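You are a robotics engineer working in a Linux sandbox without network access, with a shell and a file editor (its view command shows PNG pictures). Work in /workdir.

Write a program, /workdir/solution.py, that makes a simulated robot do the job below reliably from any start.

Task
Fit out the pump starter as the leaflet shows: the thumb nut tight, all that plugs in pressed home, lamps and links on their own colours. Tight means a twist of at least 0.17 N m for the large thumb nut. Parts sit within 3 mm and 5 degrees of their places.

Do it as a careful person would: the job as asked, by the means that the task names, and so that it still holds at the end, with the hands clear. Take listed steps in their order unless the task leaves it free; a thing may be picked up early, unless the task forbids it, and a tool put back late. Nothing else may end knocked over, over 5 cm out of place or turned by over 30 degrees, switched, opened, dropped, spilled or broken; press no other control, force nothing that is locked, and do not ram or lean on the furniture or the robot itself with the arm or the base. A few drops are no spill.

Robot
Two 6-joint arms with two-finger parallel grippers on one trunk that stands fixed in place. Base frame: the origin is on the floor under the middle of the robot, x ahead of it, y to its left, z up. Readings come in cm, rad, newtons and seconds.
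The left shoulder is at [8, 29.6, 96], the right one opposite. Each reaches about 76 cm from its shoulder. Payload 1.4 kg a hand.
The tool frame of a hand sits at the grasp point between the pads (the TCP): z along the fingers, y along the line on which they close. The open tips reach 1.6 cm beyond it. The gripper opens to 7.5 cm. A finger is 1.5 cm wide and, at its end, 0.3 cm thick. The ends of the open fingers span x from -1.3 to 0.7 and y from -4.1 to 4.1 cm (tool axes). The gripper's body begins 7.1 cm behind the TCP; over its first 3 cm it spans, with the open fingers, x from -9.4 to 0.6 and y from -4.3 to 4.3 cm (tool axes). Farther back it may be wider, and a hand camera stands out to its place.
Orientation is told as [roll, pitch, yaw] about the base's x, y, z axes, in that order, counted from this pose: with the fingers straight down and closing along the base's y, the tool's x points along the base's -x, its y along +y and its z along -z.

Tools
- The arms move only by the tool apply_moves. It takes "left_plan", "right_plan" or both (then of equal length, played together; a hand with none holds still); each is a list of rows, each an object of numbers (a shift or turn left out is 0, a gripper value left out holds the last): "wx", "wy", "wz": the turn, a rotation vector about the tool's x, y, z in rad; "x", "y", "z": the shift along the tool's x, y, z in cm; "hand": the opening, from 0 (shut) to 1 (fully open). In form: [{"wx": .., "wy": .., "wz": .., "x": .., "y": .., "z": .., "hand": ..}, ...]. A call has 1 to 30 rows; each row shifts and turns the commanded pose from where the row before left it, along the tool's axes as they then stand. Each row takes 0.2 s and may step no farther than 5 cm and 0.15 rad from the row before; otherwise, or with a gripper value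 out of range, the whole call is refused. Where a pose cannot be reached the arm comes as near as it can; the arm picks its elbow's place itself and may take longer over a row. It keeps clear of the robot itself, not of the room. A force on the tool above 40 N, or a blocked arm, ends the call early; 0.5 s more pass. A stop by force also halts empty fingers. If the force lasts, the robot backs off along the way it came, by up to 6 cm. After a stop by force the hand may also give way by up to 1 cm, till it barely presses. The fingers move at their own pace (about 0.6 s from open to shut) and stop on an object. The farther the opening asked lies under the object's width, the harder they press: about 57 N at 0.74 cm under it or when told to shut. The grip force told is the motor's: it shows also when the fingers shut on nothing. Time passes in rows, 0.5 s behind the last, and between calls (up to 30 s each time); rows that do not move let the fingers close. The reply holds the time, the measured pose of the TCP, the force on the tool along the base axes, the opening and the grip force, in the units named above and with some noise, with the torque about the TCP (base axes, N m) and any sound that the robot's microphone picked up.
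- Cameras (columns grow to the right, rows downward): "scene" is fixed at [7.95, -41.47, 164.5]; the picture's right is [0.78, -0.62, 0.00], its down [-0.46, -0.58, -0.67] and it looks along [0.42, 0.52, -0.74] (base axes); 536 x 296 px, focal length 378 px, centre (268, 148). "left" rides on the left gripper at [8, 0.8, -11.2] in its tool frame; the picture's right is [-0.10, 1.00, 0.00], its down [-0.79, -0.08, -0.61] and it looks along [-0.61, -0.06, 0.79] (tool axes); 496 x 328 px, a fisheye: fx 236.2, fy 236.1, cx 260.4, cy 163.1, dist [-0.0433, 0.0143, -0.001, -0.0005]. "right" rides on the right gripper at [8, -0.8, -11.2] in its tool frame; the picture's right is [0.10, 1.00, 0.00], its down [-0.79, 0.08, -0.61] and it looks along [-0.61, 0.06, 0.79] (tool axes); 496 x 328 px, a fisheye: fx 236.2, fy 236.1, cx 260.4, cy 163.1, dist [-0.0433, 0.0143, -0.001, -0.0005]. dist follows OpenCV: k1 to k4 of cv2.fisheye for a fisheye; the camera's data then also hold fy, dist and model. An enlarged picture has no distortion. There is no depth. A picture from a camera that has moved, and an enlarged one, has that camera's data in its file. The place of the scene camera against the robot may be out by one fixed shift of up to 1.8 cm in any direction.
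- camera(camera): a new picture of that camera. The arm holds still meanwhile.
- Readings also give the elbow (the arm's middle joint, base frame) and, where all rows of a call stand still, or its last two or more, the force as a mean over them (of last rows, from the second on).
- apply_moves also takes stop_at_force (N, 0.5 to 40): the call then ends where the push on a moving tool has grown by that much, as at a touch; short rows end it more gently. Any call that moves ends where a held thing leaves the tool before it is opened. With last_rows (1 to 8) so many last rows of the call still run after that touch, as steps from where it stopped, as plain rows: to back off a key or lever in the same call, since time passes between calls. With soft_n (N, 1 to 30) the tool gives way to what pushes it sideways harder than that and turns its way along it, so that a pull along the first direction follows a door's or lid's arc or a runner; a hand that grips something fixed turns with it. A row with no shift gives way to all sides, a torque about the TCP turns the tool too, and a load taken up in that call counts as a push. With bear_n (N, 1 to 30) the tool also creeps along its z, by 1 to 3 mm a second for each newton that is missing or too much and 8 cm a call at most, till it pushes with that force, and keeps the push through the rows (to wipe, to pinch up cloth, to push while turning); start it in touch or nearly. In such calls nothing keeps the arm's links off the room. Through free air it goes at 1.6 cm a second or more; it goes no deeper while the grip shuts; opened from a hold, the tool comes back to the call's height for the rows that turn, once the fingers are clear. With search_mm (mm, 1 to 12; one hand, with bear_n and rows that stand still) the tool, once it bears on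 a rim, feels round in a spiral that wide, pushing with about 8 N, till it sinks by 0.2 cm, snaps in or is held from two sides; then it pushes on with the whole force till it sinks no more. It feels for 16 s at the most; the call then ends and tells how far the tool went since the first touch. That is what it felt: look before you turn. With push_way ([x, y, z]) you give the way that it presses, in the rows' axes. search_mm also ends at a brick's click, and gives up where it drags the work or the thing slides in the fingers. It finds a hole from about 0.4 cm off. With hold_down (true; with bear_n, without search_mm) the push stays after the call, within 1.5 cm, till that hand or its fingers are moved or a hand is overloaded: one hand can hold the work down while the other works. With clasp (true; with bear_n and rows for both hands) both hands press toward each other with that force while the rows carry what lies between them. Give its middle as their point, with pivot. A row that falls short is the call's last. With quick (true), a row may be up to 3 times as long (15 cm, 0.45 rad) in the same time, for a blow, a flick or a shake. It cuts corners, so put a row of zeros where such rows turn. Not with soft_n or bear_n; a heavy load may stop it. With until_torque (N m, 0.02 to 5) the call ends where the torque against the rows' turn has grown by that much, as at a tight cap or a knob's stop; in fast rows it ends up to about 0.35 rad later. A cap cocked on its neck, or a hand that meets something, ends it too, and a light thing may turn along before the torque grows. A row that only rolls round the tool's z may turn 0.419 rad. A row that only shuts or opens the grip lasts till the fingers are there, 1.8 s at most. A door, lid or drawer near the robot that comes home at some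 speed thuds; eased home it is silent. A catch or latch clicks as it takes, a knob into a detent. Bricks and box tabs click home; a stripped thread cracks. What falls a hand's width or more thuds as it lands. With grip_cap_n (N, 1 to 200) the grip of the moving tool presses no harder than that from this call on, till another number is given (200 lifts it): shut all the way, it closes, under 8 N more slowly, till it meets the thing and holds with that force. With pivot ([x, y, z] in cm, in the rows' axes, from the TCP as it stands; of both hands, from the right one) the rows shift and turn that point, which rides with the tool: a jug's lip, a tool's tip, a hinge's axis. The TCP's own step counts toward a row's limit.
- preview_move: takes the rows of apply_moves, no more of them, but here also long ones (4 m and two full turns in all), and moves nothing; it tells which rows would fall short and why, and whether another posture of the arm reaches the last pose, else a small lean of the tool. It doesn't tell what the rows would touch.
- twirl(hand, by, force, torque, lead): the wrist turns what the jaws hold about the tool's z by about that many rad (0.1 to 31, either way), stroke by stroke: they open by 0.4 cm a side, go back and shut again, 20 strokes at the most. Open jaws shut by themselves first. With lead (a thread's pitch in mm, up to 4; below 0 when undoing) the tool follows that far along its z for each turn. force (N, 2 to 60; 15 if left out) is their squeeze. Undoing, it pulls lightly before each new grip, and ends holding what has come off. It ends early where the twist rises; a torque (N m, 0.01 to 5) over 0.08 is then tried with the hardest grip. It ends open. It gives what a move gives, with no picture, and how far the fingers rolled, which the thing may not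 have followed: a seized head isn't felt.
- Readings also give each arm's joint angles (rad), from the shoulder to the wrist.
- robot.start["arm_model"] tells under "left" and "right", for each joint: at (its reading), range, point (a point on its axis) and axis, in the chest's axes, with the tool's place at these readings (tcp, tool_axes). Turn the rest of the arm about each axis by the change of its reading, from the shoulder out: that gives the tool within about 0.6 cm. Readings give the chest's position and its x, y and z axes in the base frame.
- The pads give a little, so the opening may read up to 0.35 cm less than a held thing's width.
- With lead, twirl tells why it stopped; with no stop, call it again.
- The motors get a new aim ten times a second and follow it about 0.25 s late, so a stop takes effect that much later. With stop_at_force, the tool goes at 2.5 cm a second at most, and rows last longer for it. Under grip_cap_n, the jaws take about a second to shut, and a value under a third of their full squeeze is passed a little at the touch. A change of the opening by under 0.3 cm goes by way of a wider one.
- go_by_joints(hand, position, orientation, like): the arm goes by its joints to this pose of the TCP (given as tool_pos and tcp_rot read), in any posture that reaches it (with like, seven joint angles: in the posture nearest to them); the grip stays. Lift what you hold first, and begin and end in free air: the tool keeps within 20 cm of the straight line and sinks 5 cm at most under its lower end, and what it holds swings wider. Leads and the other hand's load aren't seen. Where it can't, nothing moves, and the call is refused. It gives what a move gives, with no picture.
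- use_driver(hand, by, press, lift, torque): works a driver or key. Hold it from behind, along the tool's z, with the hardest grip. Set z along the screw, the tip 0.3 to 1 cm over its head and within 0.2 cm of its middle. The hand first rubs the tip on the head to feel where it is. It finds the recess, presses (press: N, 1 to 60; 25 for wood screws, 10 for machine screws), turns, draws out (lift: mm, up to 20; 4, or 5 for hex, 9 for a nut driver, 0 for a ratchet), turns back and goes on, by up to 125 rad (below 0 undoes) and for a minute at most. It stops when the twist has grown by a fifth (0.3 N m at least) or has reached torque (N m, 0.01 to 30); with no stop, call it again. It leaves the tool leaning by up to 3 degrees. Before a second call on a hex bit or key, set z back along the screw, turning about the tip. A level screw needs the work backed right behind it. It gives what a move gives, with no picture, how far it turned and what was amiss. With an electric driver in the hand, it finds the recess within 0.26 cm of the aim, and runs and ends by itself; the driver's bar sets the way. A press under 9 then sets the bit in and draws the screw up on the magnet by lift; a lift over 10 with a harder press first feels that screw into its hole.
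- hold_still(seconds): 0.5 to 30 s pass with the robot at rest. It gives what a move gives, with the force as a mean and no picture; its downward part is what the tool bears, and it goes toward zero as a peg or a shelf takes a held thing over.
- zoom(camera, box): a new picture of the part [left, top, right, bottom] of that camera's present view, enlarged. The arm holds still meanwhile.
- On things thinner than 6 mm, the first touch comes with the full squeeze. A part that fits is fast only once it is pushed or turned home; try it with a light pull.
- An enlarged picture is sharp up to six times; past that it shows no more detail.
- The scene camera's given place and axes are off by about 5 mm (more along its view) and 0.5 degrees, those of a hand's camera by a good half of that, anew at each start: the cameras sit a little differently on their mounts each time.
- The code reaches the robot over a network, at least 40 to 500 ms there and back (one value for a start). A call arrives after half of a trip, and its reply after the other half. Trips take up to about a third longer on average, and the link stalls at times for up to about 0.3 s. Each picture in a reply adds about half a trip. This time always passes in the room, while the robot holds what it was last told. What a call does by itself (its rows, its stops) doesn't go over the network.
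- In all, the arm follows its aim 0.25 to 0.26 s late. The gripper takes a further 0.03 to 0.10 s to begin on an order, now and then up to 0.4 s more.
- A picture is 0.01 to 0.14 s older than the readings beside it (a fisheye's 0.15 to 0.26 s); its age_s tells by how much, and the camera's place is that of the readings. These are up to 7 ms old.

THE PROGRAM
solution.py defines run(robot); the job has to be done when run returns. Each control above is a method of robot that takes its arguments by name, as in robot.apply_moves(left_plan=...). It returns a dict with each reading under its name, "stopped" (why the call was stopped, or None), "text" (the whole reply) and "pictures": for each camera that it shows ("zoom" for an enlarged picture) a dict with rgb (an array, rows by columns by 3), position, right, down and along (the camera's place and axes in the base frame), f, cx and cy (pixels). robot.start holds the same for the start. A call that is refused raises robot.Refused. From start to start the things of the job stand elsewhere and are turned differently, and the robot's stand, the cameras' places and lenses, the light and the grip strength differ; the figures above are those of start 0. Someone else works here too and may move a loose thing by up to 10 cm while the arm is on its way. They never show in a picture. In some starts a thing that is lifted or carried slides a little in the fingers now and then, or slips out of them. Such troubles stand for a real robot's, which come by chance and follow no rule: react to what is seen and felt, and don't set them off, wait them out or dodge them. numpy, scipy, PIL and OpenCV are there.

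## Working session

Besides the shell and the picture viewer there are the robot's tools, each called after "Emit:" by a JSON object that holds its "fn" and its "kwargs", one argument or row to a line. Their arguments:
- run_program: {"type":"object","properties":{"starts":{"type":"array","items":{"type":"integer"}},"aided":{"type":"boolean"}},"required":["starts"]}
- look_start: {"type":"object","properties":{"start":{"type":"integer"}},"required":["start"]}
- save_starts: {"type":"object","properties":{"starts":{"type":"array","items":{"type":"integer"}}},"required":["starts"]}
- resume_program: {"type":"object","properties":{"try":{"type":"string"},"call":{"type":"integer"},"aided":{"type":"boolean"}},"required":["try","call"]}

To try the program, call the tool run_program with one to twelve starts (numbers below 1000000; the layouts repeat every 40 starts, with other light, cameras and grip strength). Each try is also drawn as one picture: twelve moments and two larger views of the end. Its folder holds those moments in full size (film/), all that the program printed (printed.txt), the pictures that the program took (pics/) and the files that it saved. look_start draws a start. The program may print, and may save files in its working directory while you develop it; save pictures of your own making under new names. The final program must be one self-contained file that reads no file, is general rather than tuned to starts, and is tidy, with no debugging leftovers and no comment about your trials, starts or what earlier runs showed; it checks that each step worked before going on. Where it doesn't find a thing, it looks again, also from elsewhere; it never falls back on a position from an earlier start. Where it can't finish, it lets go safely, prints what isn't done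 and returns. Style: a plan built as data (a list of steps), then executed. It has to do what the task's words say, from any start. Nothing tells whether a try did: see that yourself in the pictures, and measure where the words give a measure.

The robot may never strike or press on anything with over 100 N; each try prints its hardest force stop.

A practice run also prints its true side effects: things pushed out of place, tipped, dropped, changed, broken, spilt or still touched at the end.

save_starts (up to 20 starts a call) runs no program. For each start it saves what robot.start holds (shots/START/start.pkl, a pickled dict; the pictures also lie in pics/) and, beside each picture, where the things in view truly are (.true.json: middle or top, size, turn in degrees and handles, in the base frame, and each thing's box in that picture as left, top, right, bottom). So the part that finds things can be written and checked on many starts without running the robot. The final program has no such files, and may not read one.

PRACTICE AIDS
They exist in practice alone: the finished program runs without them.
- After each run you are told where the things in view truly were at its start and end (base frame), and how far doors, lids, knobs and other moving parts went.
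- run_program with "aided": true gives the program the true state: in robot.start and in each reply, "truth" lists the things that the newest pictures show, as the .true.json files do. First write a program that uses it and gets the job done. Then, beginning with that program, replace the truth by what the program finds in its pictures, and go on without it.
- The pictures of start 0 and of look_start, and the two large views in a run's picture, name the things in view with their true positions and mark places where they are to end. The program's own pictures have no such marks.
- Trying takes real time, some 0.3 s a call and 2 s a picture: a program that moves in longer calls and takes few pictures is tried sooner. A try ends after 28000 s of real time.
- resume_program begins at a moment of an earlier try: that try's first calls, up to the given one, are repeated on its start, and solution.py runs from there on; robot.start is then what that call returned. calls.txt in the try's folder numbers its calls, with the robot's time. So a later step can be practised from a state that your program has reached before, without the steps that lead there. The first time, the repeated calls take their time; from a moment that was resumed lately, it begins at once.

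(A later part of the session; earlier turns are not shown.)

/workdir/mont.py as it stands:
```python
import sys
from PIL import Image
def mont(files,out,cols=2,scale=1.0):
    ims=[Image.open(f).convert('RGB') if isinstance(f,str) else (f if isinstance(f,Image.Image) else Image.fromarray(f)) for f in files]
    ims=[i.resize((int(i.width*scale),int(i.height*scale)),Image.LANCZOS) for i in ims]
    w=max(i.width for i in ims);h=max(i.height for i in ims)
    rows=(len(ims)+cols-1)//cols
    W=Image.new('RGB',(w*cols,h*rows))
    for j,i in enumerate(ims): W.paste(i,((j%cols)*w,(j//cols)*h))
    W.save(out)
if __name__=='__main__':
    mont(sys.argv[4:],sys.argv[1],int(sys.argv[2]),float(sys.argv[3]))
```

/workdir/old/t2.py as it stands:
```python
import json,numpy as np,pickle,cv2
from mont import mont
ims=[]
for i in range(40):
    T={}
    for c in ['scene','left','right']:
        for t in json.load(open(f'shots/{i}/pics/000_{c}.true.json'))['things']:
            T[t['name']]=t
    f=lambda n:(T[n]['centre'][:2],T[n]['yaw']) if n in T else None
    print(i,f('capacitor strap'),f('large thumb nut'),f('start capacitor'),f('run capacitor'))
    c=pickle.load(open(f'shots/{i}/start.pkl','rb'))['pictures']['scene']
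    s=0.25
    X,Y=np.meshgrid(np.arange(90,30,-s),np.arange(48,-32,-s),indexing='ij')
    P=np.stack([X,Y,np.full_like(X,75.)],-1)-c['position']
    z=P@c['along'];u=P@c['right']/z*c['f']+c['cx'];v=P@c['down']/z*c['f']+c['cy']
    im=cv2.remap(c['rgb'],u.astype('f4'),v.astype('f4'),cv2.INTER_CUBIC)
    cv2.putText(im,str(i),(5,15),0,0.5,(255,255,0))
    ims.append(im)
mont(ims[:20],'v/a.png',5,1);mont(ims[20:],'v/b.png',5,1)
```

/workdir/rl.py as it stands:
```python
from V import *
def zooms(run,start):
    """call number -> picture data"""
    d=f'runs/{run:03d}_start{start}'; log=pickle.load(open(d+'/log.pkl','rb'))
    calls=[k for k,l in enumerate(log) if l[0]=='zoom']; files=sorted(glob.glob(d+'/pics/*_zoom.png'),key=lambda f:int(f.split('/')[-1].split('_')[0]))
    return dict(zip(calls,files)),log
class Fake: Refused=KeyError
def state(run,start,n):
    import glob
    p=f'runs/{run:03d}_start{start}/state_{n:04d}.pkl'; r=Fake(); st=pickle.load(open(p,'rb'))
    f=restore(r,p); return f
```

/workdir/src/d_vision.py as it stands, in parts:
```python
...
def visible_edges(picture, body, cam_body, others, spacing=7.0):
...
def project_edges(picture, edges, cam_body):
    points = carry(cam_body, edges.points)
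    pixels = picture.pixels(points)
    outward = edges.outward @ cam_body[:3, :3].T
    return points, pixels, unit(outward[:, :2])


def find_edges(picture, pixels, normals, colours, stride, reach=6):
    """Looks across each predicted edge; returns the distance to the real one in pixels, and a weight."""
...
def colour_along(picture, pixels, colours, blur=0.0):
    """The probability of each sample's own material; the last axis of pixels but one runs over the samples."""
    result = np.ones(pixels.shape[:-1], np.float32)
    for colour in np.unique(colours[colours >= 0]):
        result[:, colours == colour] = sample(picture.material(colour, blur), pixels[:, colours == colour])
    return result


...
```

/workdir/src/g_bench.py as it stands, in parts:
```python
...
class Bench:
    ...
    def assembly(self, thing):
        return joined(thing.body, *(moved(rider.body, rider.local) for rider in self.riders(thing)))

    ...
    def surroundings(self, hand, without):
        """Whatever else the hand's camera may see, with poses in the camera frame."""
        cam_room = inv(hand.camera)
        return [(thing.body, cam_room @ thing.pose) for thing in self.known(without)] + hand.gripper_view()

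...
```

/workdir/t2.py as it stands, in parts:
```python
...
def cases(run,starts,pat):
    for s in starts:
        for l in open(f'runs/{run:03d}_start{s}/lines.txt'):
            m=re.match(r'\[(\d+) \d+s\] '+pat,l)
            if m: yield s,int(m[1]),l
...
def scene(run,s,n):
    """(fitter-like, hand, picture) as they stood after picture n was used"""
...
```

```bash
cd /workdir && cat src/c_kit.py src/e_arm.py; cat t23.py t_plan5.py
```

```text
# ---------------------------------------------------------------- the kit and the gripper

PIN_LENGTH = 0.9
SOCKET_TOP = 2.46
TRAY_TOP = 1.4
PLATE_TOP = 1.19
CAP_HEIGHT = 6.6
STRAP_THICKNESS = 0.6
STUD = (4.6, 4.6)
STUD_TOP = 9.3
ROUND = 36

Pinch = namedtuple("Pinch", "centre axis width depths cost", defaults=[0.0])
Spin = namedtuple("Spin", "angle wider cost", defaults=[0.0, 0.0])


class Thing:
    """A rigid thing; `local` is its pose on its holder, or in the room if it stands on the table."""
    folds, astray, is_base = 1, False, True

    def __init__(self, name, body, holder=None, local=None):
        self.name, self.body, self.holder, self.local = name, body, holder, local

    @property
    def is_round(self):
        return self.folds == ROUND

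    @property
    def pose(self):
        if self.holder is None:
            return self.local
        outer = self.holder.pose
        return None if outer is None else outer @ self.local


class Part(Thing):
    """A thing to fit: `seat` is its place on the board, and it begins to engage `travel` above that.

    It looks the same in `folds` turns about its own axis.
    """
    is_base = False

    def __init__(self, name, body, seat, travel, pinches, folds, holder=None, local=None):
        super().__init__(name, body, holder, local)
        self.seat, self.travel, self.pinches, self.folds = seat, travel, pinches, folds
        self.set_down = self.take_up = spins(folds if self.is_round else 1)
        self.doubt = self.held_width = self.origin = self.last_rest = None
        self.is_plug = seat[2, 3] == SOCKET_TOP
        self.snapped = self.home = False


def spins(count):
    return [Spin(2 * math.pi * k / count) for k in range(count)]


def is_long(thing):
    return radius_of(thing.body) > 4


def pins(places, radius):
    return [drum(x, y, radius, -PIN_LENGTH, 0.1, BRASS, 0.1) for x, y in places]


def make_capacitor(name, y, radius, colour):
    can = with_glossy_top(drum(0, 0, radius, 0, CAP_HEIGHT, colour, 0.14))
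    body = Body([can, drum(0, 0, 0.34, 6.4, 7.3, SHINY, 0.1)], [circle_mark(0, 0, CAP_HEIGHT - 0.02, radius - 0.07)])
    pinches = [Pinch((0, 0, z), LEFT, 2 * radius, (1.1,), cost) for z, cost in ((5.0, 0.0), (5.6, 0.4))]
    return Part(name, body, upright(STUD[0], y, PLATE_TOP), 1.8, pinches, ROUND)


def make_rest():
    """The strap's rest is a base that can also be carried, by the ends of one or both of its ribs."""
    body = Body([block(0, 0, 4.83, 9.97, 0, 0.68, WOOD, 0.02, 0.17),
                 *(block(0, y, 4.58, 0.82, 0.58, 1.7, WOOD, 0.08) for y in (-1.7, 1.7))])
    pinches = [Pinch((x, y, z), LEFT, width, (0.1, 0.25), cost) for x in (-1.95, -1.8, 1.8, 1.95) for z in (1.3, 1.45)
               for y, width, cost in ((0, 4.22, 0.0), (-1.7, 0.82, 1.0), (1.7, 0.82, 1.0))]
    rest = Part("strap rest", body, np.eye(4), 0.0, pinches, 1)
    rest.is_base = True
    return rest


def make_strap(rest):
    rim = block(0, 0, 2.13, 8.73, 0, 1, WHITE, 0.0, 0.6).points[:20, :2]
    face = [Mark(at_height(rim, STRAP_THICKNESS - 0.02), UP, WHITE)]
    face += [circle_mark(0, y, STRAP_THICKNESS, radius) for y, radius in ((-3.2, 0.55), (0, 0.43), (3.2, 0.55))]
    body = Body([block(0, 0, 2.2, 8.8, 0, STRAP_THICKNESS, SHINY, 0.065, 0.64)], face)
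    body = joined(body, moved(Body([], face), pose(FINGERS_DOWN, STRAP_THICKNESS * UP)))
    # Leaned pads meet two opposite edges of the strap, and the upper pad has the lesser overlap.
    pinches = [Pinch((0, y, 0.3), turn([0, lean, 0]) @ AHEAD, 2.2 * math.cos(lean) + 0.6 * abs(math.sin(lean)),
                     [overlap + 1.1 * abs(math.sin(lean)) - 0.3 * math.cos(lean)], (lean / (25 * DEG)) ** 2 + risk)
               for lean in np.array([-25, -20, -15, -8, 0, 8, 15, 20, 25]) * DEG
               for overlap, risk in ((0.36, 1.6), (0.54, 0.2), (0.75, 0.0)) for y in (-0.45, 0.45)]
    pinches.append(Pinch((0, 0, STRAP_THICKNESS), AHEAD, 2.2, (0.06, 0.13, 0.2), 0.5))
    seat = upright(*STUD, PLATE_TOP + CAP_HEIGHT)
    strap = Part("strap", body, seat, STUD_TOP - seat[2, 3], pinches, 2, rest, upright(0, 0, 1.7))
    # Met askew, the loose strap turns into line with the pads as they close.
    strap.take_up = [Spin(skew, 2.2 / math.cos(skew) - 2.2 + 1.5 * abs(math.tan(skew)), (skew / (30 * DEG)) ** 2)
                     for skew in np.arange(-60, 61, 10) * DEG]
    return strap


def make_nut():
    body = Body([with_glossy_top(drum(0, 0, 1.18, 0.39, 1.4, BRASS, 0.08)), drum(0, 0, 0.87, 0, 0.44, BRASS, 0.02)],
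                [circle_mark(0, 0, 1.4, 0.36), circle_mark(0, 0, 1.39, 1.14)])
    seat = upright(*STUD, PLATE_TOP + CAP_HEIGHT + STRAP_THICKNESS)
    return Part("thumb nut", body, seat, STUD_TOP - seat[2, 3],
                [Pinch((0, 0, 1.05), LEFT, 2.38, (0.3, 0.45))], ROUND)


def make_fuse(name, y, tray, slot):
    body = Body([block(0, 0, 5.0, 2.2, 0, 1.215, WHITE, 0.21), block(0, 0, 3.81, 1.61, 1.1, 3.01, WHITE, 0.31),
                 *pins([(-1.6, 0), (1.6, 0)], 0.23)])
    pinches = [Pinch((0, 0, 2.2), LEFT, 1.61, (0.4, 0.6, 0.8)), Pinch((0, 0, 2.2), AHEAD, 3.81, (0.4, 0.6), 1.0)]
    return Part(name, body, upright(3.79, y, SOCKET_TOP), PIN_LENGTH, pinches, 2,
                tray, upright(3.61, slot, TRAY_TOP))


def make_relay(name, y, tray, slot):
    label = Mark(np.array([[-1.08, -1.11, 1.18], [-1.08, 1.11, 1.18], [-1.08, 1.11, 2.81], [-1.08, -1.11, 2.81]]),
                 -AHEAD, WHITE)
    body = Body([block(0, 0, 2.2, 2.8, 0, 0.7, BLACK, 0.08), block(0, 0, 2.16, 2.73, 0.45, 3.52, ORANGE, 0.25),
                 *pins([(x, y) for x in (-0.55, 0.55) for y in (-0.8, 0.8)], 0.14)], [label])
    pinches = [Pinch((0, 0, 2.3), axis, width, (0.9,)) for axis, width in ((LEFT, 2.73), (AHEAD, 2.16))]
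    return Part(name, body, upright(-1.6, y, SOCKET_TOP), PIN_LENGTH, pinches, 1,
                tray, upright(-4.2, slot, TRAY_TOP))


def make_lamp(name, colour, y, tray, slot):
    dome = lathe(0, 0, [(0.77, 0.8), (0.77, 2.0), (0.665, 2.43), (0.43, 2.575)], colour)
    body = Body([drum(0, 0, 0.9, 0, 0.8, SHINY, 0.05), dome, *pins([(0, 0)], 0.4)])
    return Part(name, body, upright(-2.19, y, SOCKET_TOP), PIN_LENGTH,
                [Pinch((0, 0, 1.65), LEFT, 1.54, (0.35, 0.5, 0.65))], ROUND, tray, upright(3.0, slot, TRAY_TOP))


def make_link(name, colour, y, tray, slot):
    body = Body([block(0, 0, 1.18, 3.0, 0, 1.2, colour, 0.14), block(0, 0, 1.14, 2.17, 1.1, 2.41, colour, 0.18),
                 *pins([(0, -0.95), (0, 0.95)], 0.2)])
    pinches = [Pinch((0, 0, 1.6), AHEAD, 1.16, (0.6, 0.8)), Pinch((0, 0, 0.85), LEFT, 3.0, (0.15, 0.3, 0.45), 0.3)]
    return Part(name, body, upright(-5.9, y, SOCKET_TOP), PIN_LENGTH, pinches, 2,
                tray, upright(-3.0, slot, TRAY_TOP))


def make_kit():
    """The board, the trays and the parts, by name."""
    fuse_block = Thing("fuse block", Body([block(0, 0, 15.0, 11.2, 0, TRAY_TOP, WOOD, 0.11, 0.27)]))
    lamp_block = Thing("lamp block", Body([block(0, 0, 10.4, 14.0, 0, TRAY_TOP, WOOD, 0.11, 0.27)]))
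    rest = make_rest()
    fuses = [make_fuse("first fuse carrier", -4.2, fuse_block, -2.8),
             make_fuse("second fuse carrier", -8.6, fuse_block, 2.8)]
    relays = [make_relay("first relay", 3.2, fuse_block, -2.8), make_relay("second relay", 8.4, fuse_block, 2.8)]
    lamps = [make_lamp("green lamp", GREEN, -9.39, lamp_block, 4.4),
             make_lamp("yellow lamp", YELLOW, -5.49, lamp_block, -4.4),
             make_lamp("red lamp", RED, -1.59, lamp_block, 0.0)]
    links = [make_link("blue link", BLUE, -4.19, lamp_block, 0.0),
             make_link("yellow link", YELLOW, 1.01, lamp_block, 4.6),
             make_link("red link", RED, 6.2, lamp_block, -4.6)]
    solids = [block(0, 0, 15.6, 23.58, 0.61, PLATE_TOP, PLATE, 0.14, 0.7),
              drum(STUD[0], 7.8, 2.27, 1.16, 3.0, BLACK, 0.12), drum(STUD[0], 1.4, 2.025, 1.16, 3.0, BLACK, 0.12),
              drum(*STUD, 0.29, PLATE_TOP, STUD_TOP, SHINY, 0.1)]
    solids += [block(*p.seat[:2, 3], 5.73, 2.58, 1.16, SOCKET_TOP, WHITE, 0.125) for p in fuses]
    solids += [block(*p.seat[:2, 3], 2.55, 3.15, 1.16, SOCKET_TOP, BLACK, 0.125) for p in relays]
    solids += [drum(*p.seat[:2, 3], 1.23, 1.16, SOCKET_TOP, p.body.solids[1].colour, 0.125) for p in lamps]
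    solids += [block(*p.seat[:2, 3], 1.67, 3.56, 1.16, SOCKET_TOP, p.body.solids[0].colour, 0.125) for p in links]
    things = [Thing("board", Body(solids)), fuse_block, lamp_block, rest,
              make_capacitor("start capacitor", 7.8, 1.99, BLACK), make_capacitor("run capacitor", 1.4, 1.75, WHITE),
              make_strap(rest), make_nut(), *fuses, *relays, *lamps, *links]
    return {thing.name: thing for thing in things}


FINGER_END = 1.56
FINGER_TIP = [(0.48, 0.05, 1.51), (0.48, 0.25, 1.51), (-0.55, 0.05, 1.51), (-0.55, 0.25, 1.51)]
FINGER_KINK = [(0.51, 0.06, -1.21), (0.51, 0.72, -1.21), (-1.66, 0.04, 0.27), (-1.66, 0.29, 0.27)]
FINGER_ROOT = [(0.52, 0.35, -4.5), (0.52, 2.09, -4.5), (-5.96, 0.32, -4.5), (-5.96, 1.27, -4.5)]
FINGER_BASE = [(0.52, 0.45, -7.1), (0.52, 2.9, -7.1), (-8.4, 0.45, -7.1), (-8.4, 2.9, -7.1)]
PALM = Body([block(-4.4, 0, 10.0, 9.6, -10.1, -7.1, BLACK), drum(-4.4, 0, 3.6, -21.0, -10.1, BLACK)])
CAMERA_STALK = Body([Solid(np.r_[block(8.4, 0, 2.6, 4.2, -13.2, -10.4, BLACK).points,
                                 block(-1, 0, 2.0, 3.0, -18.5, -16.0, BLACK).points], BLACK)])


def fingers_at(width):
    """Both fingers in the tool frame; their outline is exact near the tips only."""
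    pieces = [(FINGER_TIP + FINGER_KINK, True), (FINGER_KINK + FINGER_ROOT, True), (FINGER_ROOT + FINGER_BASE, False)]
    return Body([Solid((np.array(points) + [0, width / 2, 0]) * [1, side, 1], BLACK, 0.05, outlined)
                 for side in (1, -1) for points, outlined in pieces])


# ---------------------------------------------------------------- the arms

def read_pose(reply, side):
    return pose(Rotation.from_euler("xyz", reply[side + "_tcp_rot"]).as_matrix() @ FINGERS_DOWN,
                reply[side + "_tool_pos"])


def camera_pose(data):
    return pose(square_axes([data["right"], data["down"], data["along"]]), data["position"])


class Arm:
    """The joints of one arm in closed form: a swivel, three parallel hinges, a wrist hinge and a roll."""
    STIFFNESS = np.array([8000, 8000, 8000, 1000, 1000, 1000])
    LEAST_REACH = 0.4

    def __init__(self, start, side):
        model = start["arm_model"][side]
        chest = pose(square_axes(start["chest axes"]), start["chest position"])
        joints = [k for k, (low, high) in enumerate(model["range"]) if high > low]
        self.ranges = np.array(model["range"])[joints]
        points = carry(chest, model["point"])[joints]
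        axes = unit(np.array(model["axis"])[joints] @ chest[:3, :3].T)
        tool = chest @ pose(square_axes(model["tool_axes"]), model["tcp"])
        wrist = points[5] + axes[5] * ((points[4] - points[5]) @ axes[5])
        self.wrist = carry(inv(tool), wrist)
        self.base = np.r_[points[0, :2], points[1, 2]]
        self.lengths = norm(np.diff([self.base, *points[1:4], wrist], axis=0), axis=1)
        angles, own_axes = self.chain(tool[None])[:2]
        self.reference, self.signs = angles[0], np.sign(dot(own_axes[0], axes))
        self.readings = np.array(model["at"])[joints]

    def chain(self, tools):
        """For a stack of tool poses: the joints' angles, axes and points, and the reach left over."""
        offset, upper, lower, link = self.lengths
        across, along = tools[:, :3, 0], tools[:, :3, 2]
        wrist = tools[:, :3, :3] @ self.wrist + tools[:, :3, 3]
        out = unit((wrist - self.base) * [1, 1, 0])
        normal = np.cross(UP, out)
        last = unit(along - dot(along, normal)[:, None] * normal)
        shoulder, hinge, hinge_axis = self.base + offset * out, wrist - link * last, np.cross(normal, last)
        span = norm(hinge - shoulder, axis=1)
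        rise = np.arctan2((hinge - shoulder)[:, 2], dot(hinge - shoulder, out))
        bends = [np.arccos(np.clip((a * a + span ** 2 - b * b) / (2 * a * span), -1, 1))
                 for a, b in ((upper, lower), (lower, upper))]
        elbow = shoulder + upper * (np.cos(rise + bends[0])[:, None] * out + np.sin(rise + bends[0])[:, None] * UP)
        angles = [np.arctan2(out[:, 1], out[:, 0]), -rise - bends[0], bends[0] + bends[1],
                  rise - bends[1] - np.arctan2(last[:, 2], dot(last, out)),
                  np.arctan2(-dot(along, normal), dot(along, last)),
                  np.arctan2(dot(np.cross(hinge_axis, across), along), dot(hinge_axis, across))]
        axes = [UP + 0 * out, normal, normal, normal, hinge_axis, along]
        points = [self.base + 0 * out, shoulder, elbow, hinge, wrist, wrist]
        return np.stack(angles, 1), np.stack(axes, 1), np.stack(points, 1), upper + lower - span

    def slack(self, tools):
        """How much reach (cm) and how much turn of the most strained joint (rad) each pose leaves."""
        angles, _, _, reach = self.chain(tools)
        readings = self.readings + self.signs * wrap(angles - self.reference)
        return reach, np.minimum(readings - self.ranges[:, 0], self.ranges[:, 1] - readings).min(1)

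    def drawn_in(self, tools):
        """The tool poses, each brought nearer to the shoulder if it would stretch the arm out straight."""
        _, _, points, reach = self.chain(tools)
        inward = unit(points[:, 1] - points[:, 3]) * np.maximum(self.LEAST_REACH - reach, 0)[:, None]
        return offset_by(tools, np.c_[inward, 0 * inward])

    def jacobians(self, tools):
        angles, axes, points, _ = self.chain(tools)
        return np.concatenate([np.cross(axes, tools[:, None, :3, 3] - points), axes], 2).transpose(0, 2, 1), angles

    def bent(self, tool, changes):
        """The tool's pose once each joint has turned on by so much."""
        _, axes, points, _ = self.chain(tool[None])
        for rotation, point in zip(turn(axes[0] * changes[:, None])[::-1], points[0, ::-1]):
            tool = pose(rotation, point - rotation @ point) @ tool
        return tool

    def give(self, tool, point, force, torque=(0, 0, 0)):
        """How far each soft joint must be aimed ahead to push with a force (N) at a point, and a torque (N cm)."""
        wrench = np.r_[force, np.cross(point - tool[:3, 3], force) + torque]
        return self.jacobians(tool[None])[0][0].T @ wrench / self.STIFFNESS


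class PoseErrors:
    """Learns from sightings where the tool truly is for each reading: a Gaussian process over the joints."""
    SMOOTH = np.diag([0.13] * 3 + [0.003] * 3) ** 2
    RECENT = np.diag([0.05] * 3 + [0.002] * 3) ** 2
    NOISE = np.diag([0.01] * 3 + [0.0005] * 3) ** 2

    def __init__(self, arm):
        self.arm, self.sightings = arm, []
        self.pivot = arm.base * [1, 0, 1] + 30 * AHEAD

    def features(self, tools):
        jacobians, angles = self.arm.jacobians(tools)
        rigid = np.zeros((len(tools), 6, 12))
        rigid[:, :3, :3] = 0.15 * tools[:, :3, :3]
        rigid[:, 3:, 3:6] = 0.003 * tools[:, :3, :3]
        rigid[:, :3, 6:9] = np.eye(3)
        rigid[:, :3, 9:] = np.cross(np.eye(3), tools[:, None, :3, 3] - self.pivot).transpose(0, 2, 1)
        rigid[:, 3:, 9:] = np.eye(3)
        rigid[:, :, 9:] *= [0.003, 0.003, 0.05]
        shapes = [0.021 + 0 * angles, 0.0033 * np.sin(angles), 0.0033 * np.cos(angles)]
        return np.concatenate([rigid] + [jacobians * shape[:, None] for shape in shapes], 2), angles

    def likeness(self, angles):
        return np.exp(-((angles[:, None] - self.angles) ** 2).sum(2))

    def learn(self, read, true, doubt):
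        """Takes in one sighting; `doubt` is the covariance of the true pose in its own frame."""
        lever = adjoint(pose(true[:3, :3]))
        error, doubt = difference(read, true), lever @ doubt @ lever.T + self.NOISE
        if self.sightings and self.sightings[-1][0] is read:
            _, earlier, earlier_doubt = self.sightings.pop()
            gain = earlier_doubt @ inv(earlier_doubt + doubt)
            error, doubt = earlier + gain @ (error - earlier), gain @ doubt
        self.sightings.append((read, error, doubt))
        reads, errors, doubts = map(np.array, zip(*self.sightings))
        features, self.angles = self.features(reads)
        features, order = features.reshape(6 * len(reads), -1), np.arange(len(reads))
        recency = 0.6 ** np.abs(order[:, None] - order)
        kernel = features @ features.T + np.kron(self.likeness(self.angles), self.SMOOTH) + np.kron(recency, self.RECENT)
        for k, noise in enumerate(doubts):
            kernel[6 * k:6 * k + 6, 6 * k:6 * k + 6] += noise
        weights = np.linalg.solve(kernel, errors.ravel())
        self.linear = features.T @ weights
        self.local = weights.reshape(-1, 6) @ self.SMOOTH
        self.latest = recency[-1] @ weights.reshape(-1, 6) @ self.RECENT

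    def errors(self, reads):
        if not self.sightings:
            return np.zeros((len(reads), 6))
        features, angles = self.features(reads)
        return features @ self.linear + self.likeness(angles) @ self.local + self.latest

    def true(self, read):
        return offset_by(read, self.errors(read[None])[0])

    def reads(self, tools, rounds=3):
        """The readings at which the tool truly has each of these poses."""
        reads = tools
        for _ in range(rounds):
            reads = offset_by(tools, -self.errors(reads))
        return reads


from t_plan5 import *
class Stop_(Exception): pass
def play(b,tag,steps=PLAN):
    b.unfound=frozenset(); t=time.time(); out=[tag]
    def deliver(p,goals=None):
        txt=''
        for _ in range(5):
            r=b.route(p,goals); m=r.taking(); p.origin=p.pose if p.origin is None else p.origin; p.last_rest=p.pose
            txt+=f'{m.cost:.1f}{m.hand.side[0]}'+('!' if r.margin<1 else '')
            p.holder,p.local=m.hand,inv(m.stance); m.hand.width=m.width; st,pl=r.placing(); b.lodge(p,pl)
            if st.is_goal: out.append(p.name.split()[-1][:3]+' '+txt); raise Stop_
            txt+='>'
        raise Trouble('loop '+txt)
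    b.deliver=deliver
    for s in steps:
        p=b.things[s.part]
        try:
            for fn in (b.make_way,lambda p:s.action(b,p)):
                with contextlib.suppress(Stop_): fn(p)
        except Trouble as e: out.append(f'[{p.name}: {e}]')
        if not p.is_base: p.holder,p.local,p.home=b.board,p.seat,True
        if 'nut' in p.name:
            k=min((best_stroke(h,b.terrain(p),p.pose,grasps_of(p)) for h in b.hands.values()),key=lambda s:s.cost); out.append(f'stroke {k.cost:.1f}/{len(k.places)}')
    print(*out,f'{time.time()-t:.0f}s',flush=True)
if __name__=='__main__':
  for i in eval(sys.argv[1]): play(fitter_of(i),f'{i:2d}')
from t_plan import *
import V; V.ECHO=False
def fitter_of(i):
    b=bench_of(i); b.__class__=Fitter; v=b.table_votes
    v[100:500,150:600]=0; v[145:500,150:532]=1; v[337:500,280:430]=0
    b.ground=74+b.strange_heights(); return b
if __name__=='__main__':
  order=[s.part for s in PLAN]
  if len(sys.argv)>3: order=[order[int(k)] for k in sys.argv[3].split(',')]
  for i in range(int(sys.argv[1]),40,int(sys.argv[2])):
    b=fitter_of(i); out=[]; t=time.time()
    for n in order:
        p=b.things[n]; r=b.route(p); m=r.taking()
        out.append(f'{m.cost:4.1f}{m.hand.side[0]}{"+" if len(r.stops)>1 else " "}'); p.holder,p.local,p.home=b.board,p.seat,True
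    print(f'{i:2d}',''.join(out),f'{time.time()-t:.0f}s',flush=True)
```

```bash
cd /workdir && export OMP_NUM_THREADS=1 && (python t23.py "range(20,40)" > o1.txt 2>&1 &) ; cat src/d_vision.py | sed -n 1,340p
```

```text
# ---------------------------------------------------------------- pictures and model fitting

def colour_features(rgb):
    logs = np.log(np.asarray(rgb, np.float32) + 10)
    return np.stack([logs[..., 0] - logs[..., 1], logs[..., 2] - logs[..., 1], logs.mean(-1)], -1)


def colour_table():
    """For each of 64^3 colours, the probability of each material."""
    levels = np.arange(64) * 4 + 1.5
    features = colour_features(np.stack(np.meshgrid(levels, levels, levels, indexing="ij"), -1).reshape(-1, 3))
    table = np.full((len(features), len(MATERIALS)), 1e-5, np.float32)
    for material, shades in SHADES.items():
        for share, *numbers in shades:
            whiten = np.zeros((3, 3), np.float32)
            whiten[np.triu_indices(3)] = numbers[3:]
            distance = (((features - np.float32(numbers[:3])) @ whiten) ** 2).sum(1)
            table[:, material] += share * whiten.diagonal().prod() * (1 + distance / 8) ** -5.5
    table[-1, GLARE] = 1e6
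    return table / table.sum(1, keepdims=True)


class Picture:
    """An undistorted picture, with blurred copies of its colours and of its material maps."""
    WAYS = 6
    table, least_tint = None, 0.1

    def __init__(self, data, gain=1.0):
        if Picture.table is None:
            Picture.table = colour_table()
        self.rgb, self.f = data["rgb"], data["f"]
        self.centre = np.array([data["cx"], data["cy"]]) - 0.5
        self.size = np.array(self.rgb.shape[1::-1])
        self.smooth = cv2.GaussianBlur(self.rgb.astype(np.float32), (0, 0), 0.8)
        self.set_gain(gain)

    def set_gain(self, gain):
        level = np.clip(self.smooth * gain / 4, 0, 63).astype(np.int32)
        self.index = level[..., 0] * 4096 + level[..., 1] * 64 + level[..., 2]
        self.index[self.smooth[..., :2].min(2) > 246] = len(Picture.table) - 1
        self.maps = {}

    def material(self, colour, blur=0.0):
        if (colour, blur) not in self.maps:
            self.maps[colour, blur] = (cv2.GaussianBlur(self.material(colour), (0, 0), blur) if blur else
                                       Picture.table[:, LOOK_ALIKE.get(colour, [colour])].sum(1)[self.index])
        return self.maps[colour, blur]

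    def edge_map(self, way, reach):
        """How clear an edge, lying across one of the WAYS, comes within so many pixels of each place."""
        if "edges" not in self.maps:
            shade = np.sqrt(self.smooth + 10)
            slopes = np.stack([cv2.Sobel(shade, -1, *order, scale=0.25) for order in ((1, 0), (0, 1))], -1)
            angles = np.arange(self.WAYS) * math.pi / self.WAYS
            across = norm(slopes @ np.float32([np.cos(angles), np.sin(angles)]), axis=2)
            self.maps["edges"] = across / (across + 0.6) * (across / (across.max(2, keepdims=True) + 1e-6)) ** 4
        grown = cv2.dilate(np.ascontiguousarray(self.maps["edges"][..., way]), np.ones((reach + 1, reach + 1)))
        return cv2.GaussianBlur(grown, (0, 0), reach / 2)

    def pixels(self, points):
        return self.f * points[..., :2] / np.maximum(points[..., 2:], 0.1) + self.centre

    def shows(self, pixels, border=2):
        return ((pixels > border) & (pixels < self.size - 1 - border)).all(-1)


def sample(image, pixels):
    """The image's values at a grid of places; OpenCV takes only so many rows of them at a time."""
    return np.concatenate([cv2.remap(image, np.ascontiguousarray(pixels[first:first + 30000], np.float32), None,
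                                     cv2.INTER_LINEAR, borderMode=cv2.BORDER_REPLICATE)
                           for first in range(0, len(pixels), 30000)])


def pixels_of(picture, frames, points):
    """Where the points show for each of a stack of poses in the camera frame."""
    seen = np.float32(frames[:, :3]).reshape(-1, 4) @ np.float32(np.c_[points, np.ones(len(points))].T)
    x, y, z = seen.reshape(len(frames), 3, -1).transpose(1, 0, 2)
    scale = picture.f / np.maximum(z, 0.1)
    return np.dstack([x * scale + float(picture.centre[0]), y * scale + float(picture.centre[1])])


Edges = namedtuple("Edges", "points outward colours glossy")


def spread(starts, ends, spacing):
    """Evenly spaced places along a chain of segments: the segment and the fraction of each."""
    lengths = norm(ends - starts, axis=1)
    total = np.r_[0, np.cumsum(lengths)]
    count = max(int(total[-1] / spacing), 6)
    places = (np.arange(count) + 0.5) * total[-1] / count
    index = np.searchsorted(total, places) - 1
    return index, (places - total[index]) / lengths[index]


def edge_points(piece, eye, pairs, fractions):
    """Points on the edges of a solid or a mark, and the way that leads outward across the line of sight."""
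    starts, ends = piece.points[pairs[:, 0]], piece.points[pairs[:, 1]]
    points = starts + fractions[:, None] * (ends - starts)
    outward = unit(np.cross(ends - starts, points - eye))
    outward *= np.sign((outward * (points - piece.points.mean(0))).sum(1) + 1e-9)[:, None]
    return points + getattr(piece, "bevel", 0.0) * outward, outward


def body_edges(body, eye, spacing, around=(), in_view=None):
    """Samples of the body's edges that show from the eye, `spacing` rad apart, all in the body's frame."""
    found = [np.zeros((0, 9))]
    for piece in list(body.solids) + list(body.marks):
        solid, middle = isinstance(piece, Solid), piece.points.mean(0)
        if solid:
            pairs = piece.outline(eye) if piece.outlined else []
        else:
            index = np.arange(len(piece.points))
            pairs = np.stack([index, np.roll(index, -1)], 1) if unit(eye - middle) @ piece.facing > 0.15 else []
        if len(pairs):
            index, fractions = spread(*piece.points[pairs.T], spacing * norm(middle - eye))
            labels = np.tile([piece.colour, id(piece) if solid else 0], (len(index), 1))
            glossy = piece.glossy[pairs[index]].all(1) if solid else np.zeros(len(index))
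            found.append(np.c_[np.hstack(edge_points(piece, eye, pairs[index], fractions)), labels, glossy])
    rows = np.concatenate(found)
    if in_view is not None:
        rows = rows[in_view(rows[:, :3])]
    points, outward, colours, owners = rows[:, :3], rows[:, 3:6], rows[:, 6].astype(int), rows[:, 7].astype(np.int64)
    own = [(body, np.eye(4))]
    distance, rays = norm(points - eye, axis=1), unit(points - eye)
    keep = first_hits(own, eye, rays, -0.03, owners)[0] > distance - 0.12
    keep &= first_hits(around, eye, rays, 0.06)[0] > distance - 0.6
    behind = first_hits(own + list(around), eye, unit(points + 0.08 * outward - eye), 0.0, owners)[1]
    keep &= (behind != colours) | (colours < 0) | (owners == 0)
    return Edges(points[keep], outward[keep], colours[keep], rows[keep, 8] > 0)


def visible_edges(picture, body, cam_body, others, spacing=7.0):
    def in_view(points):
        seen = carry(cam_body, points)
        return picture.shows(picture.pixels(seen), 4) & (seen[:, 2] > 2)

    body_cam = inv(cam_body)
    around = [(other, body_cam @ frame) for other, frame in others]
    edges = body_edges(body, body_cam[:3, 3], spacing / picture.f, around, in_view)
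    return edges._replace(colours=np.where(edges.glossy, SHINY, edges.colours))


def project_edges(picture, edges, cam_body):
    points = carry(cam_body, edges.points)
    pixels = picture.pixels(points)
    outward = edges.outward @ cam_body[:3, :3].T
    return points, pixels, unit(outward[:, :2])


def find_edges(picture, pixels, normals, colours, stride, reach=6):
    """Looks across each predicted edge; returns the distance to the real one in pixels, and a weight."""
    steps = np.arange(-reach - 2, reach + 3) * stride
    lines = pixels[:, None] + steps[None, :, None] * normals[:, None]
    inside = np.full(lines.shape[:2], 0.5, np.float32)
    for colour in np.unique(colours[colours >= 0]):
        inside[colours == colour] = sample(picture.material(colour, 0.5 * stride), lines[colours == colour])
    inside[~picture.shows(lines, 0)] = np.nan
    drop = np.nan_to_num(np.clip(inside[:, :-4] - inside[:, 4:], 0, 1))
    if stride > 1.5:
        strength = np.nan_to_num(np.clip(inside[:, 1:-3] - inside[:, 3:-1], 0, 1))
        score = strength
    else:
        sideways = normals[:, None, ::-1] * [1.5, -1.5]
        shade = np.sqrt(sum(sample(picture.smooth, lines + k * sideways) for k in (-1, 0, 1)) / 3 + 10)
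        strength = norm(shade[:, 3:-1] - shade[:, 1:-3], axis=2)
        score = strength / (strength + 0.6) * np.where(colours[:, None] < 0, 0.7, 0.25 + 0.75 * drop)
    peaks = (strength[:, 1:-1] >= strength[:, :-2]) & (strength[:, 1:-1] > strength[:, 2:])
    rating = score[:, 1:-1] * peaks * np.exp(-0.5 * (np.arange(1 - reach, reach) / (0.6 * reach)) ** 2)
    best, rows = rating.argmax(1) + 1, np.arange(len(pixels))
    before, here, after = (strength[rows, best + k] for k in (-1, 0, 1))
    fine = np.clip(0.5 * (before - after) / np.minimum(before - 2 * here + after, -1e-6), -0.5, 0.5)
    return (best - reach + fine) * stride, score[rows, best] * peaks[rows, best - 1]


def pixel_slopes(picture, edges, cam_body):
    """How a small nudge of the body, in its own frame, moves each edge along its normal in the picture."""
    points, _, normals = project_edges(picture, edges, cam_body)
    slope = np.c_[normals, -(normals * points[:, :2]).sum(1) / points[:, 2]] * picture.f / points[:, 2:]
    slope = slope @ cam_body[:3, :3]
    return np.c_[slope, np.cross(edges.points, slope)]


def colour_along(picture, pixels, colours, blur=0.0):
    """The probability of each sample's own material; the last axis of pixels but one runs over the samples."""
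    result = np.ones(pixels.shape[:-1], np.float32)
    for colour in np.unique(colours[colours >= 0]):
        result[:, colours == colour] = sample(picture.material(colour, blur), pixels[:, colours == colour])
    return result


Fit = namedtuple("Fit", "pose quality count doubt")
COARSE, FINE = (8, 4, 2, 1, 1), (3, 1, 1)


def fit_pose(picture, body, guess, doubt, others=(), strides=COARSE, start=None):
    """Refines the body's pose in the camera frame; `doubt` is the guess's covariance in the body's frame."""
    current, prior = guess if start is None else start, inv(doubt)
    for stride in strides:
        edges = visible_edges(picture, body, current, others)
        if not len(edges.points):
            return Fit(guess, 0.0, 0, doubt)
        _, pixels, normals = project_edges(picture, edges, current)
        slopes = pixel_slopes(picture, edges, current)
        misses, weights = find_edges(picture, pixels, normals, edges.colours, stride)
        step, strayed = np.zeros(6), six_of(inv(guess) @ current)
        for scale in np.array([3, 2, 1.4, 1, 0.8, 0.8]) * stride:
            trust = weights / (1 + ((misses - slopes @ step) / scale) ** 2) ** 2 / (1.5 * stride) ** 2
            information = slopes.T @ (slopes * trust[:, None]) + prior
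            step = np.linalg.solve(information, slopes.T @ (trust * misses) - prior @ strayed)
        current = current @ nudge(step)
    tinted = colour_along(picture, (pixels - 3 * normals)[None], edges.colours)[0] >= picture.least_tint
    agree = (np.abs(misses - slopes @ step) < 1.8) & (weights > 0.1) & tinted
    backing = np.mean([*tinted[edges.colours >= 0], True, False])
    return Fit(current, min(agree.mean(), 0.35 + 1.5 * backing), int(agree.sum()), inv(information))


def distinct(items, count, same):
    """The first so many of the items that are not the same as an earlier one."""
    kept = []
    for item in items:
        if len(kept) < count and not any(same(item, other) for other in kept):
            kept.append(item)
    return kept


def scatter_fit(picture, body, guess, doubt, others):
    """Tries thousands of poses spread as the doubt allows, and refines those whose edges match best."""
    edges = visible_edges(picture, body, guess, others)
    if len(edges.points) < 6:
        return Fit(guess, 0.0, 0, doubt)
    edges = Edges(*(field[::len(field) // 90 + 1] for field in edges))
    _, _, normals = project_edges(picture, edges, guess)
    directions = np.round(np.arctan2(normals[:, 1], normals[:, 0]) * Picture.WAYS / math.pi).astype(int) % Picture.WAYS
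    root, random = np.linalg.cholesky(doubt), np.random.default_rng(0)
    chosen = np.zeros((1, 6))
    for width, reach in ((1.3, 6), (0.4, 4), (0.15, 2)):
        draws = np.repeat(chosen, 4000 // len(chosen), 0)
        draws += width * random.standard_normal(draws.shape)
        frames = guess @ offset_by(np.tile(np.eye(4), (len(draws), 1, 1)), draws @ root.T)
        pixels = pixels_of(picture, frames, edges.points)
        match = np.empty(pixels.shape[:2], np.float32)
        for way in np.unique(directions):
            match[:, directions == way] = sample(picture.edge_map(way, reach), pixels[:, directions == way])
        match *= 0.4 + 0.6 * colour_along(picture, pixels - (reach + 1) * np.float32(normals), edges.colours, 1.5)
        order = np.argsort(0.004 * (draws ** 2).sum(1) - match.mean(1))[:200]
        best = distinct(order, 20, lambda one, other: np.abs(pixels[one] - pixels[other]).max() <= 1.5 * reach)
        chosen = draws[best]
    fits = [fit_pose(picture, body, guess, doubt, others, (1, 1), start) for start in frames[best[:3]]]
    return max(fits, key=lambda fit: fit.quality)


def fit_surely(picture, body, guess, doubt, others, strides=COARSE):
    """The plain fit if that is good, else the better of it and a scattered search."""
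    fit = fit_pose(picture, body, guess, doubt, others, strides)
    if fit.quality > 0.78:
        return fit
    other = scatter_fit(picture, body, guess, doubt, others)
    return other if other.quality > fit.quality + 0.02 else fit


def fit_warily(picture, body, guess, doubt, wider, others, strides=COARSE):
    """Fits under ever wider doubts, a wider fit counting only if clearly better; also tells whether one did.

    `wider` lists each further doubt with the quality that makes it needless and the gain that it must bring.
    """
    best = first = fit_surely(picture, body, guess, doubt, others, strides)
    for more, enough, gain in wider:
        if best.quality < enough:
            fit = fit_surely(picture, body, guess, doubt + more, others)
            if fit.quality > max(best.quality + gain, 0.55) and fit.count > max(best.count, 17):
                best = fit
    return best, best is not first


def covered(picture, scene, margin):
    """A map of the pixels that the bodies, given in the camera frame, take up."""
    grid = np.stack(np.meshgrid(*(np.arange(1.5, size, 4) for size in picture.size)), -1)
    rays = unit(np.dstack([(grid - picture.centre) / picture.f, np.ones(grid.shape[:2])]))
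    hit = np.isfinite(first_hits(scene, np.zeros(3), rays.reshape(-1, 3), margin)[0])
    return cv2.resize(hit.reshape(grid.shape[:2]).astype(np.float32), tuple(picture.size.tolist()))


def colours_of(body):
    return {piece.colour for piece in [*body.solids, *body.marks] if piece.colour >= 0}


def radius_of(body):
    return max(norm(solid.points[:, :2], axis=1).max() for solid in body.solids)


def polar_places(closest, farthest, step):
    """Frames spread over a ring about the origin, each with its x pointing outward."""
    ranges = np.arange(closest, farthest, step)
    turns = [np.arange(-math.pi, math.pi, step / r) for r in ranges]
    ranges, turns = np.repeat(ranges, [len(t) for t in turns]), np.concatenate(turns)
    frames = np.tile(np.eye(4), (len(turns), 1, 1))
    frames[:, :3, :3] = turn(turns[:, None] * UP)
    frames[:, :3, 3] = ranges[:, None] * frames[:, :3, 0]
    return frames


Guess = namedtuple("Guess", "score pose")


def search_ground(picture, camera, body, rests, heights, hidden, known):
    """The poses on the ground at which the body's coloured outline matches the picture, with their scores.

    `heights` gives the ground's height at places.  `hidden` maps the pixels that tell nothing, `known` those
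    that show other things.
    """
    radius, cam_room = radius_of(body), inv(camera)
    step, inset = 0.35 + radius / 20, 0.3 + radius / 35
    clear = cv2.copyMakeBorder(1 - hidden[1:-1, 1:-1], 1, 1, 1, 1, cv2.BORDER_CONSTANT, value=0)
    tinted = sum(picture.material(colour) for colour in colours_of(body))
    tinted = cv2.dilate(tinted * clear, np.ones((5, 5))) * clear
    floor = np.maximum(picture.material(TABLE, 1.0), known)
    middle = carry(rests[0], np.mean([solid.centre for solid in body.solids], 0))
    found = []
    for closest, farthest in ((1, 14), (14, 25), (25, 40), (40, 60), (60, 80)):
        frames = upright(*camera[:2, 3]) @ polar_places(closest, farthest, step)
        frames[:, 2, 3] = heights(frames[:, :3, 3])
        eye = np.array([-(closest + farthest) / 2, 0, camera[2, 3] - np.median(frames[:, 2, 3])])
        frames = frames[sample(tinted, pixels_of(picture, cam_room @ frames, [middle * UP]))[:, 0] > 0.4]
        blur = round(0.4 * step * picture.f / norm(eye), 1)
        for rest in rests if len(frames) else ():
            edges = body_edges(body, carry(inv(rest), eye), (0.25 + radius / 6) / norm(eye))
            chosen = np.flatnonzero(edges.colours >= 0)
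            if not len(chosen):
                continue
            points, outward, shades, _ = (field[chosen[::len(chosen) // 60 + 1]] for field in edges)
            points, outward = carry(rest, points), outward @ rest[:3, :3].T
            inner, outer = (pixels_of(picture, cam_room @ frames, points + side * outward) for side in (-inset, inset))
            contrast = colour_along(picture, inner, shades, blur)
            contrast -= colour_along(picture, outer, shades, blur) * sample(clear, outer)
            lowest = np.argsort(points[:, 2] + 0.3 * points[:, 0])[:len(points) // 4 + 1]
            apron = sample(floor, pixels_of(picture, cam_room @ frames, points[lowest] + (inset + 0.6) * outward[lowest]))
            scores = (contrast * sample(clear, inner)).mean(1) + 0.3 * apron.mean(1)
            found += [Guess(scores[k], frames[k] @ rest) for k in np.argsort(-scores)[:25] if scores[k] > 0.5]
    return found
```

```bash
cd /workdir && export OMP_NUM_THREADS=1 && cat > t25.py <<'E'
from t2 import *
import collections
out=collections.defaultdict(list)
def both(pc,body,T,others):
    e=visible_edges(pc,body,T,others)
    if not len(e.points): return 0,0
    _,px,n=project_edges(pc,e,T); d,w=find_edges(pc,px,n,e.colours,1)
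    t=colour_along(pc,(px-3*n)[None],e.colours)[0]>=pc.least_tint
    return ((abs(d)<1.8)&(w>.1)&t).mean(), 0.35+1.5*np.mean([*t[e.colours>=0],True,False])
for s in (137,150,122,142):
    for _,n,l in cases(25,[s],r'(track|measure) '):
        w=l.split(']',1)[1].split()
        f,h,pc=scene(25,s,n)
        name=[k for k in f.things if k in l][-1] if 'strap rest' not in l else 'strap rest'
        t=f.things[name]
        if t.pose is None or name=='board' and n%5: continue
        body=f.assembly(t) if w[0]=='track' else t.body
        a,b=both(pc,body,inv(h.camera)@t.pose,f.surroundings(h,t)); out[w[0],name].append((a,b,s,n))
for k,v in sorted(out.items()):
    v=np.array(v); g=v[v[:,0]>.5]; print(k,len(v),len(g),'min cap %.2f'%g[:,1].min() if len(g) else '', [(round(a,2),round(b,2),int(s),int(n)) for a,b,s,n in g.tolist() if b<a][:3])
E
python t25.py 2>&1 | tail -40
```

```text
('measure', 'blue link') 16 16 min cap 1.45 []
('measure', 'first fuse carrier') 10 10 min cap 1.71 []
('measure', 'first relay') 16 16 min cap 1.32 []
('measure', 'green lamp') 17 17 min cap 1.49 []
('measure', 'red lamp') 16 16 min cap 1.63 []
('measure', 'red link') 16 16 min cap 1.76 []
('measure', 'run capacitor') 4 4 min cap 1.50 []
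('measure', 'second fuse carrier') 8 8 min cap 1.74 []
('measure', 'second relay') 16 16 min cap 1.52 []
('measure', 'start capacitor') 4 4 min cap 0.81 []
('measure', 'strap') 19 19 min cap 1.80 []
('measure', 'thumb nut') 37 37 min cap 1.81 []
('measure', 'yellow lamp') 16 16 min cap 1.72 []
('measure', 'yellow link') 16 16 min cap 1.79 []
('track', 'board') 95 95 min cap 1.30 []
('track', 'fuse block') 67 67 min cap 1.42 []
('track', 'lamp block') 92 90 min cap 1.33 []
('track', 'run capacitor') 26 26 min cap 1.61 []
('track', 'start capacitor') 19 19 min cap 1.17 []
('track', 'strap rest') 77 75 min cap 1.32 []
('track', 'thumb nut') 28 27 min cap 1.60 []
```

```bash
cd /workdir && export OMP_NUM_THREADS=1 && W=150 ./L 25 124 'nut|TROUBLE' | sed -n 1,30p; W=150 ./L 25 139 'astray|TROUBLE' | head -30; cat o1.txt
```

```text
[11] search left thumb nut [(1.14, 1.0, 18, [58.1, -7.2, 74.2])]
[30] track right thumb nut .95 20 [.099 -.236 .017 .001 -. -.]
[180] track right thumb nut .97 37 [-.161 -.014 .046 .002 -.004 -.001]
[225] track left thumb nut .91 20 [.013 -.029 .015 .001 -.001 -.]
[284] track right thumb nut 1.0 24 [-.068 .138 -.055 -.001 -.003 .]
[333] taking thumb nut 4.761 right 31 1.0 [57.752 -7.914 76.101 -1.429 1.978 .592]
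[337] track right thumb nut .35 14 [-.75 1.364 1.033 -.008 -.004 .001]
[337] track right thumb nut .69 27 [-.734 2.286 1.653 -.001 -.001 -.]
[337] TROUBLE thumb nut no grasp leads to its place
[339] TROUBLE thumb nut no grasp leads to its place
[343] TROUBLE thumb nut no grasp leads to its place
[355] TROUBLE thumb nut no grasp leads to its place
[355] TROUBLE thumb nut no grasp leads to its place
[355] TROUBLE thumb nut no grasp leads to its place
[363] TROUBLE thumb nut no grasp leads to its place
[363] TROUBLE thumb nut no grasp leads to its place
[388] TROUBLE thumb nut the arm has no way there
[392] TROUBLE thumb nut the arm has no way there
[396] TROUBLE thumb nut the arm has no way there
[406] astray thumb nut [1.2] .59 84 [41.7 9.5 74.3] [-.5 .7 .5] [-.043 .084 .156 .045 .062 -.025]
[406] astray thumb nut [1.18] .54 38 [40.7 9.7 74.8] [.9 .4 .] [-.089 .15 .264 -.089 .195 -.046]
[407] astray thumb nut [1.17] .56 29 [56.3 4.5 76.8] [.8 .1 .5] [.012 .1 -.298 .046 -.143 -.07]
[408] astray thumb nut [1.15] .63 86 [42. 9.9 74.3] [-.8 .1 .5] [.158 .134 .096 -.072 -.059 .02]
[408] astray thumb nut [1.14] .58 86 [41.7 10.9 74.3] [-.4 -.7 .5] [.014 -.218 .334 .027 -.087 -.14]
[408] astray thumb nut [1.14] .44 63 [41.2 9.4 74.3] [.1 .8 .5] [-.048 .052 .151 .005 -.048 .022]
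[409] astray thumb nut [] .33 15 [58.4 -8.8 73.6] [. . 1.] [-.12 -.249 .105 .033 .004 .002]
[410] astray thumb nut [] .0 0 [66.1 14.4 82.] [. . 1.] [. . . . . -.]
[426] TROUBLE thumb nut it is not where it was
[536] TROUBLE thumb nut it is not where it was
[874] TROUBLE thumb nut it does not go into its place
[884] astray thumb nut [1.19] .77 53 [42.1 10.1 74.8] [1. . .] [-.07 .095 .292 -.02 .152 -.018]
[884] astray thumb nut [1.19] .89 119 [43.2 10. 73.6] [. . 1.] [-.228 .139 .286 .008 -.007 -.01]
[884] astray thumb nut [1.19] .6 82 [43.8 9.7 74.3] [-.7 .5 .5] [-.503 .337 .206 .239 .209 .203]
[884] astray thumb nut [1.15] .59 78 [43.8 10.2 74.3] [-.8 -.2 .5] [.07 .031 -.172 -.08 -.09 -.12]
[884] astray thumb nut [1.15] .56 81 [43. 9.5 74.3] [-.2 .8 .5] [.165 .087 .024 .173 -.056 .088]
[885] astray thumb nut [1.14] .58 32 [56.1 4.5 76.8] [.8 . .5] [-.051 .213 -.145 .084 -.133 -.1]
[886] astray thumb nut [] .36 45 [47.2 14.9 74.8] [-.7 -.8 .] [-.015 .714 .162 -.08 .049 .119]
[887] astray thumb nut [] .0 0 [66.1 14.4 82.] [. . 1.] [-.005 .005 -.016 -.001 -.001 .]
[1498] TROUBLE second fuse carrier it has slipped from its hold
[1508] astray second fuse carrier [.91] .0 0 [99. 26.8 77.] [-.9 .4 -.2] [. . -. -. . .]
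[1508] astray second fuse carrier [.9] .0 0 [98.1 28.4 77.] [-.1 -1. -.2] [. . -. . . .]
[1508] astray second fuse carrier [.88] .0 0 [99. 27. 77.] [-1. .2 -.2] [. . -. . . -.]
[1509] astray second fuse carrier [.86] .67 29 [62.1 13.4 78.8] [-.9 -.2 -.3] [.033 -.052 .375 .004 .033 .023]
[1510] astray second fuse carrier [.85] .0 0 [98.3 28.3 77.] [-.3 -.9 -.2] [. . -. -. . .]
[1510] astray second fuse carrier [.85] .0 0 [98.7 28.1 77.] [-.7 -.7 -.2] [. . -. -. . -.]
[1511] astray second fuse carrier [] .74 14 [65.8 1.1 76.1] [. . 1.] [-.039 .197 -1.881 .03 .159 -.004]
20 cap 8.1l>5.0r cap 1.5l res 10.4r str 7.7l res 1.7r nut 5.7r>3.4l stroke 1.5/10 car 2.7l car 3.3l rel 0.6l rel 0.5l lam 0.9r lam 0.9l lam 0.7l lin 1.8l lin 1.2l lin 0.9l 67s
21 cap 7.6l>5.1r cap 1.6l res 10.1r str 7.7l res 1.8r nut 6.0r>3.5l stroke 1.5/10 car 2.7l car 3.7l rel 0.6l rel 0.5l lam 0.9r lam 0.9l lam 0.7l lin 1.7l lin 1.2l lin 1.0l 68s
```

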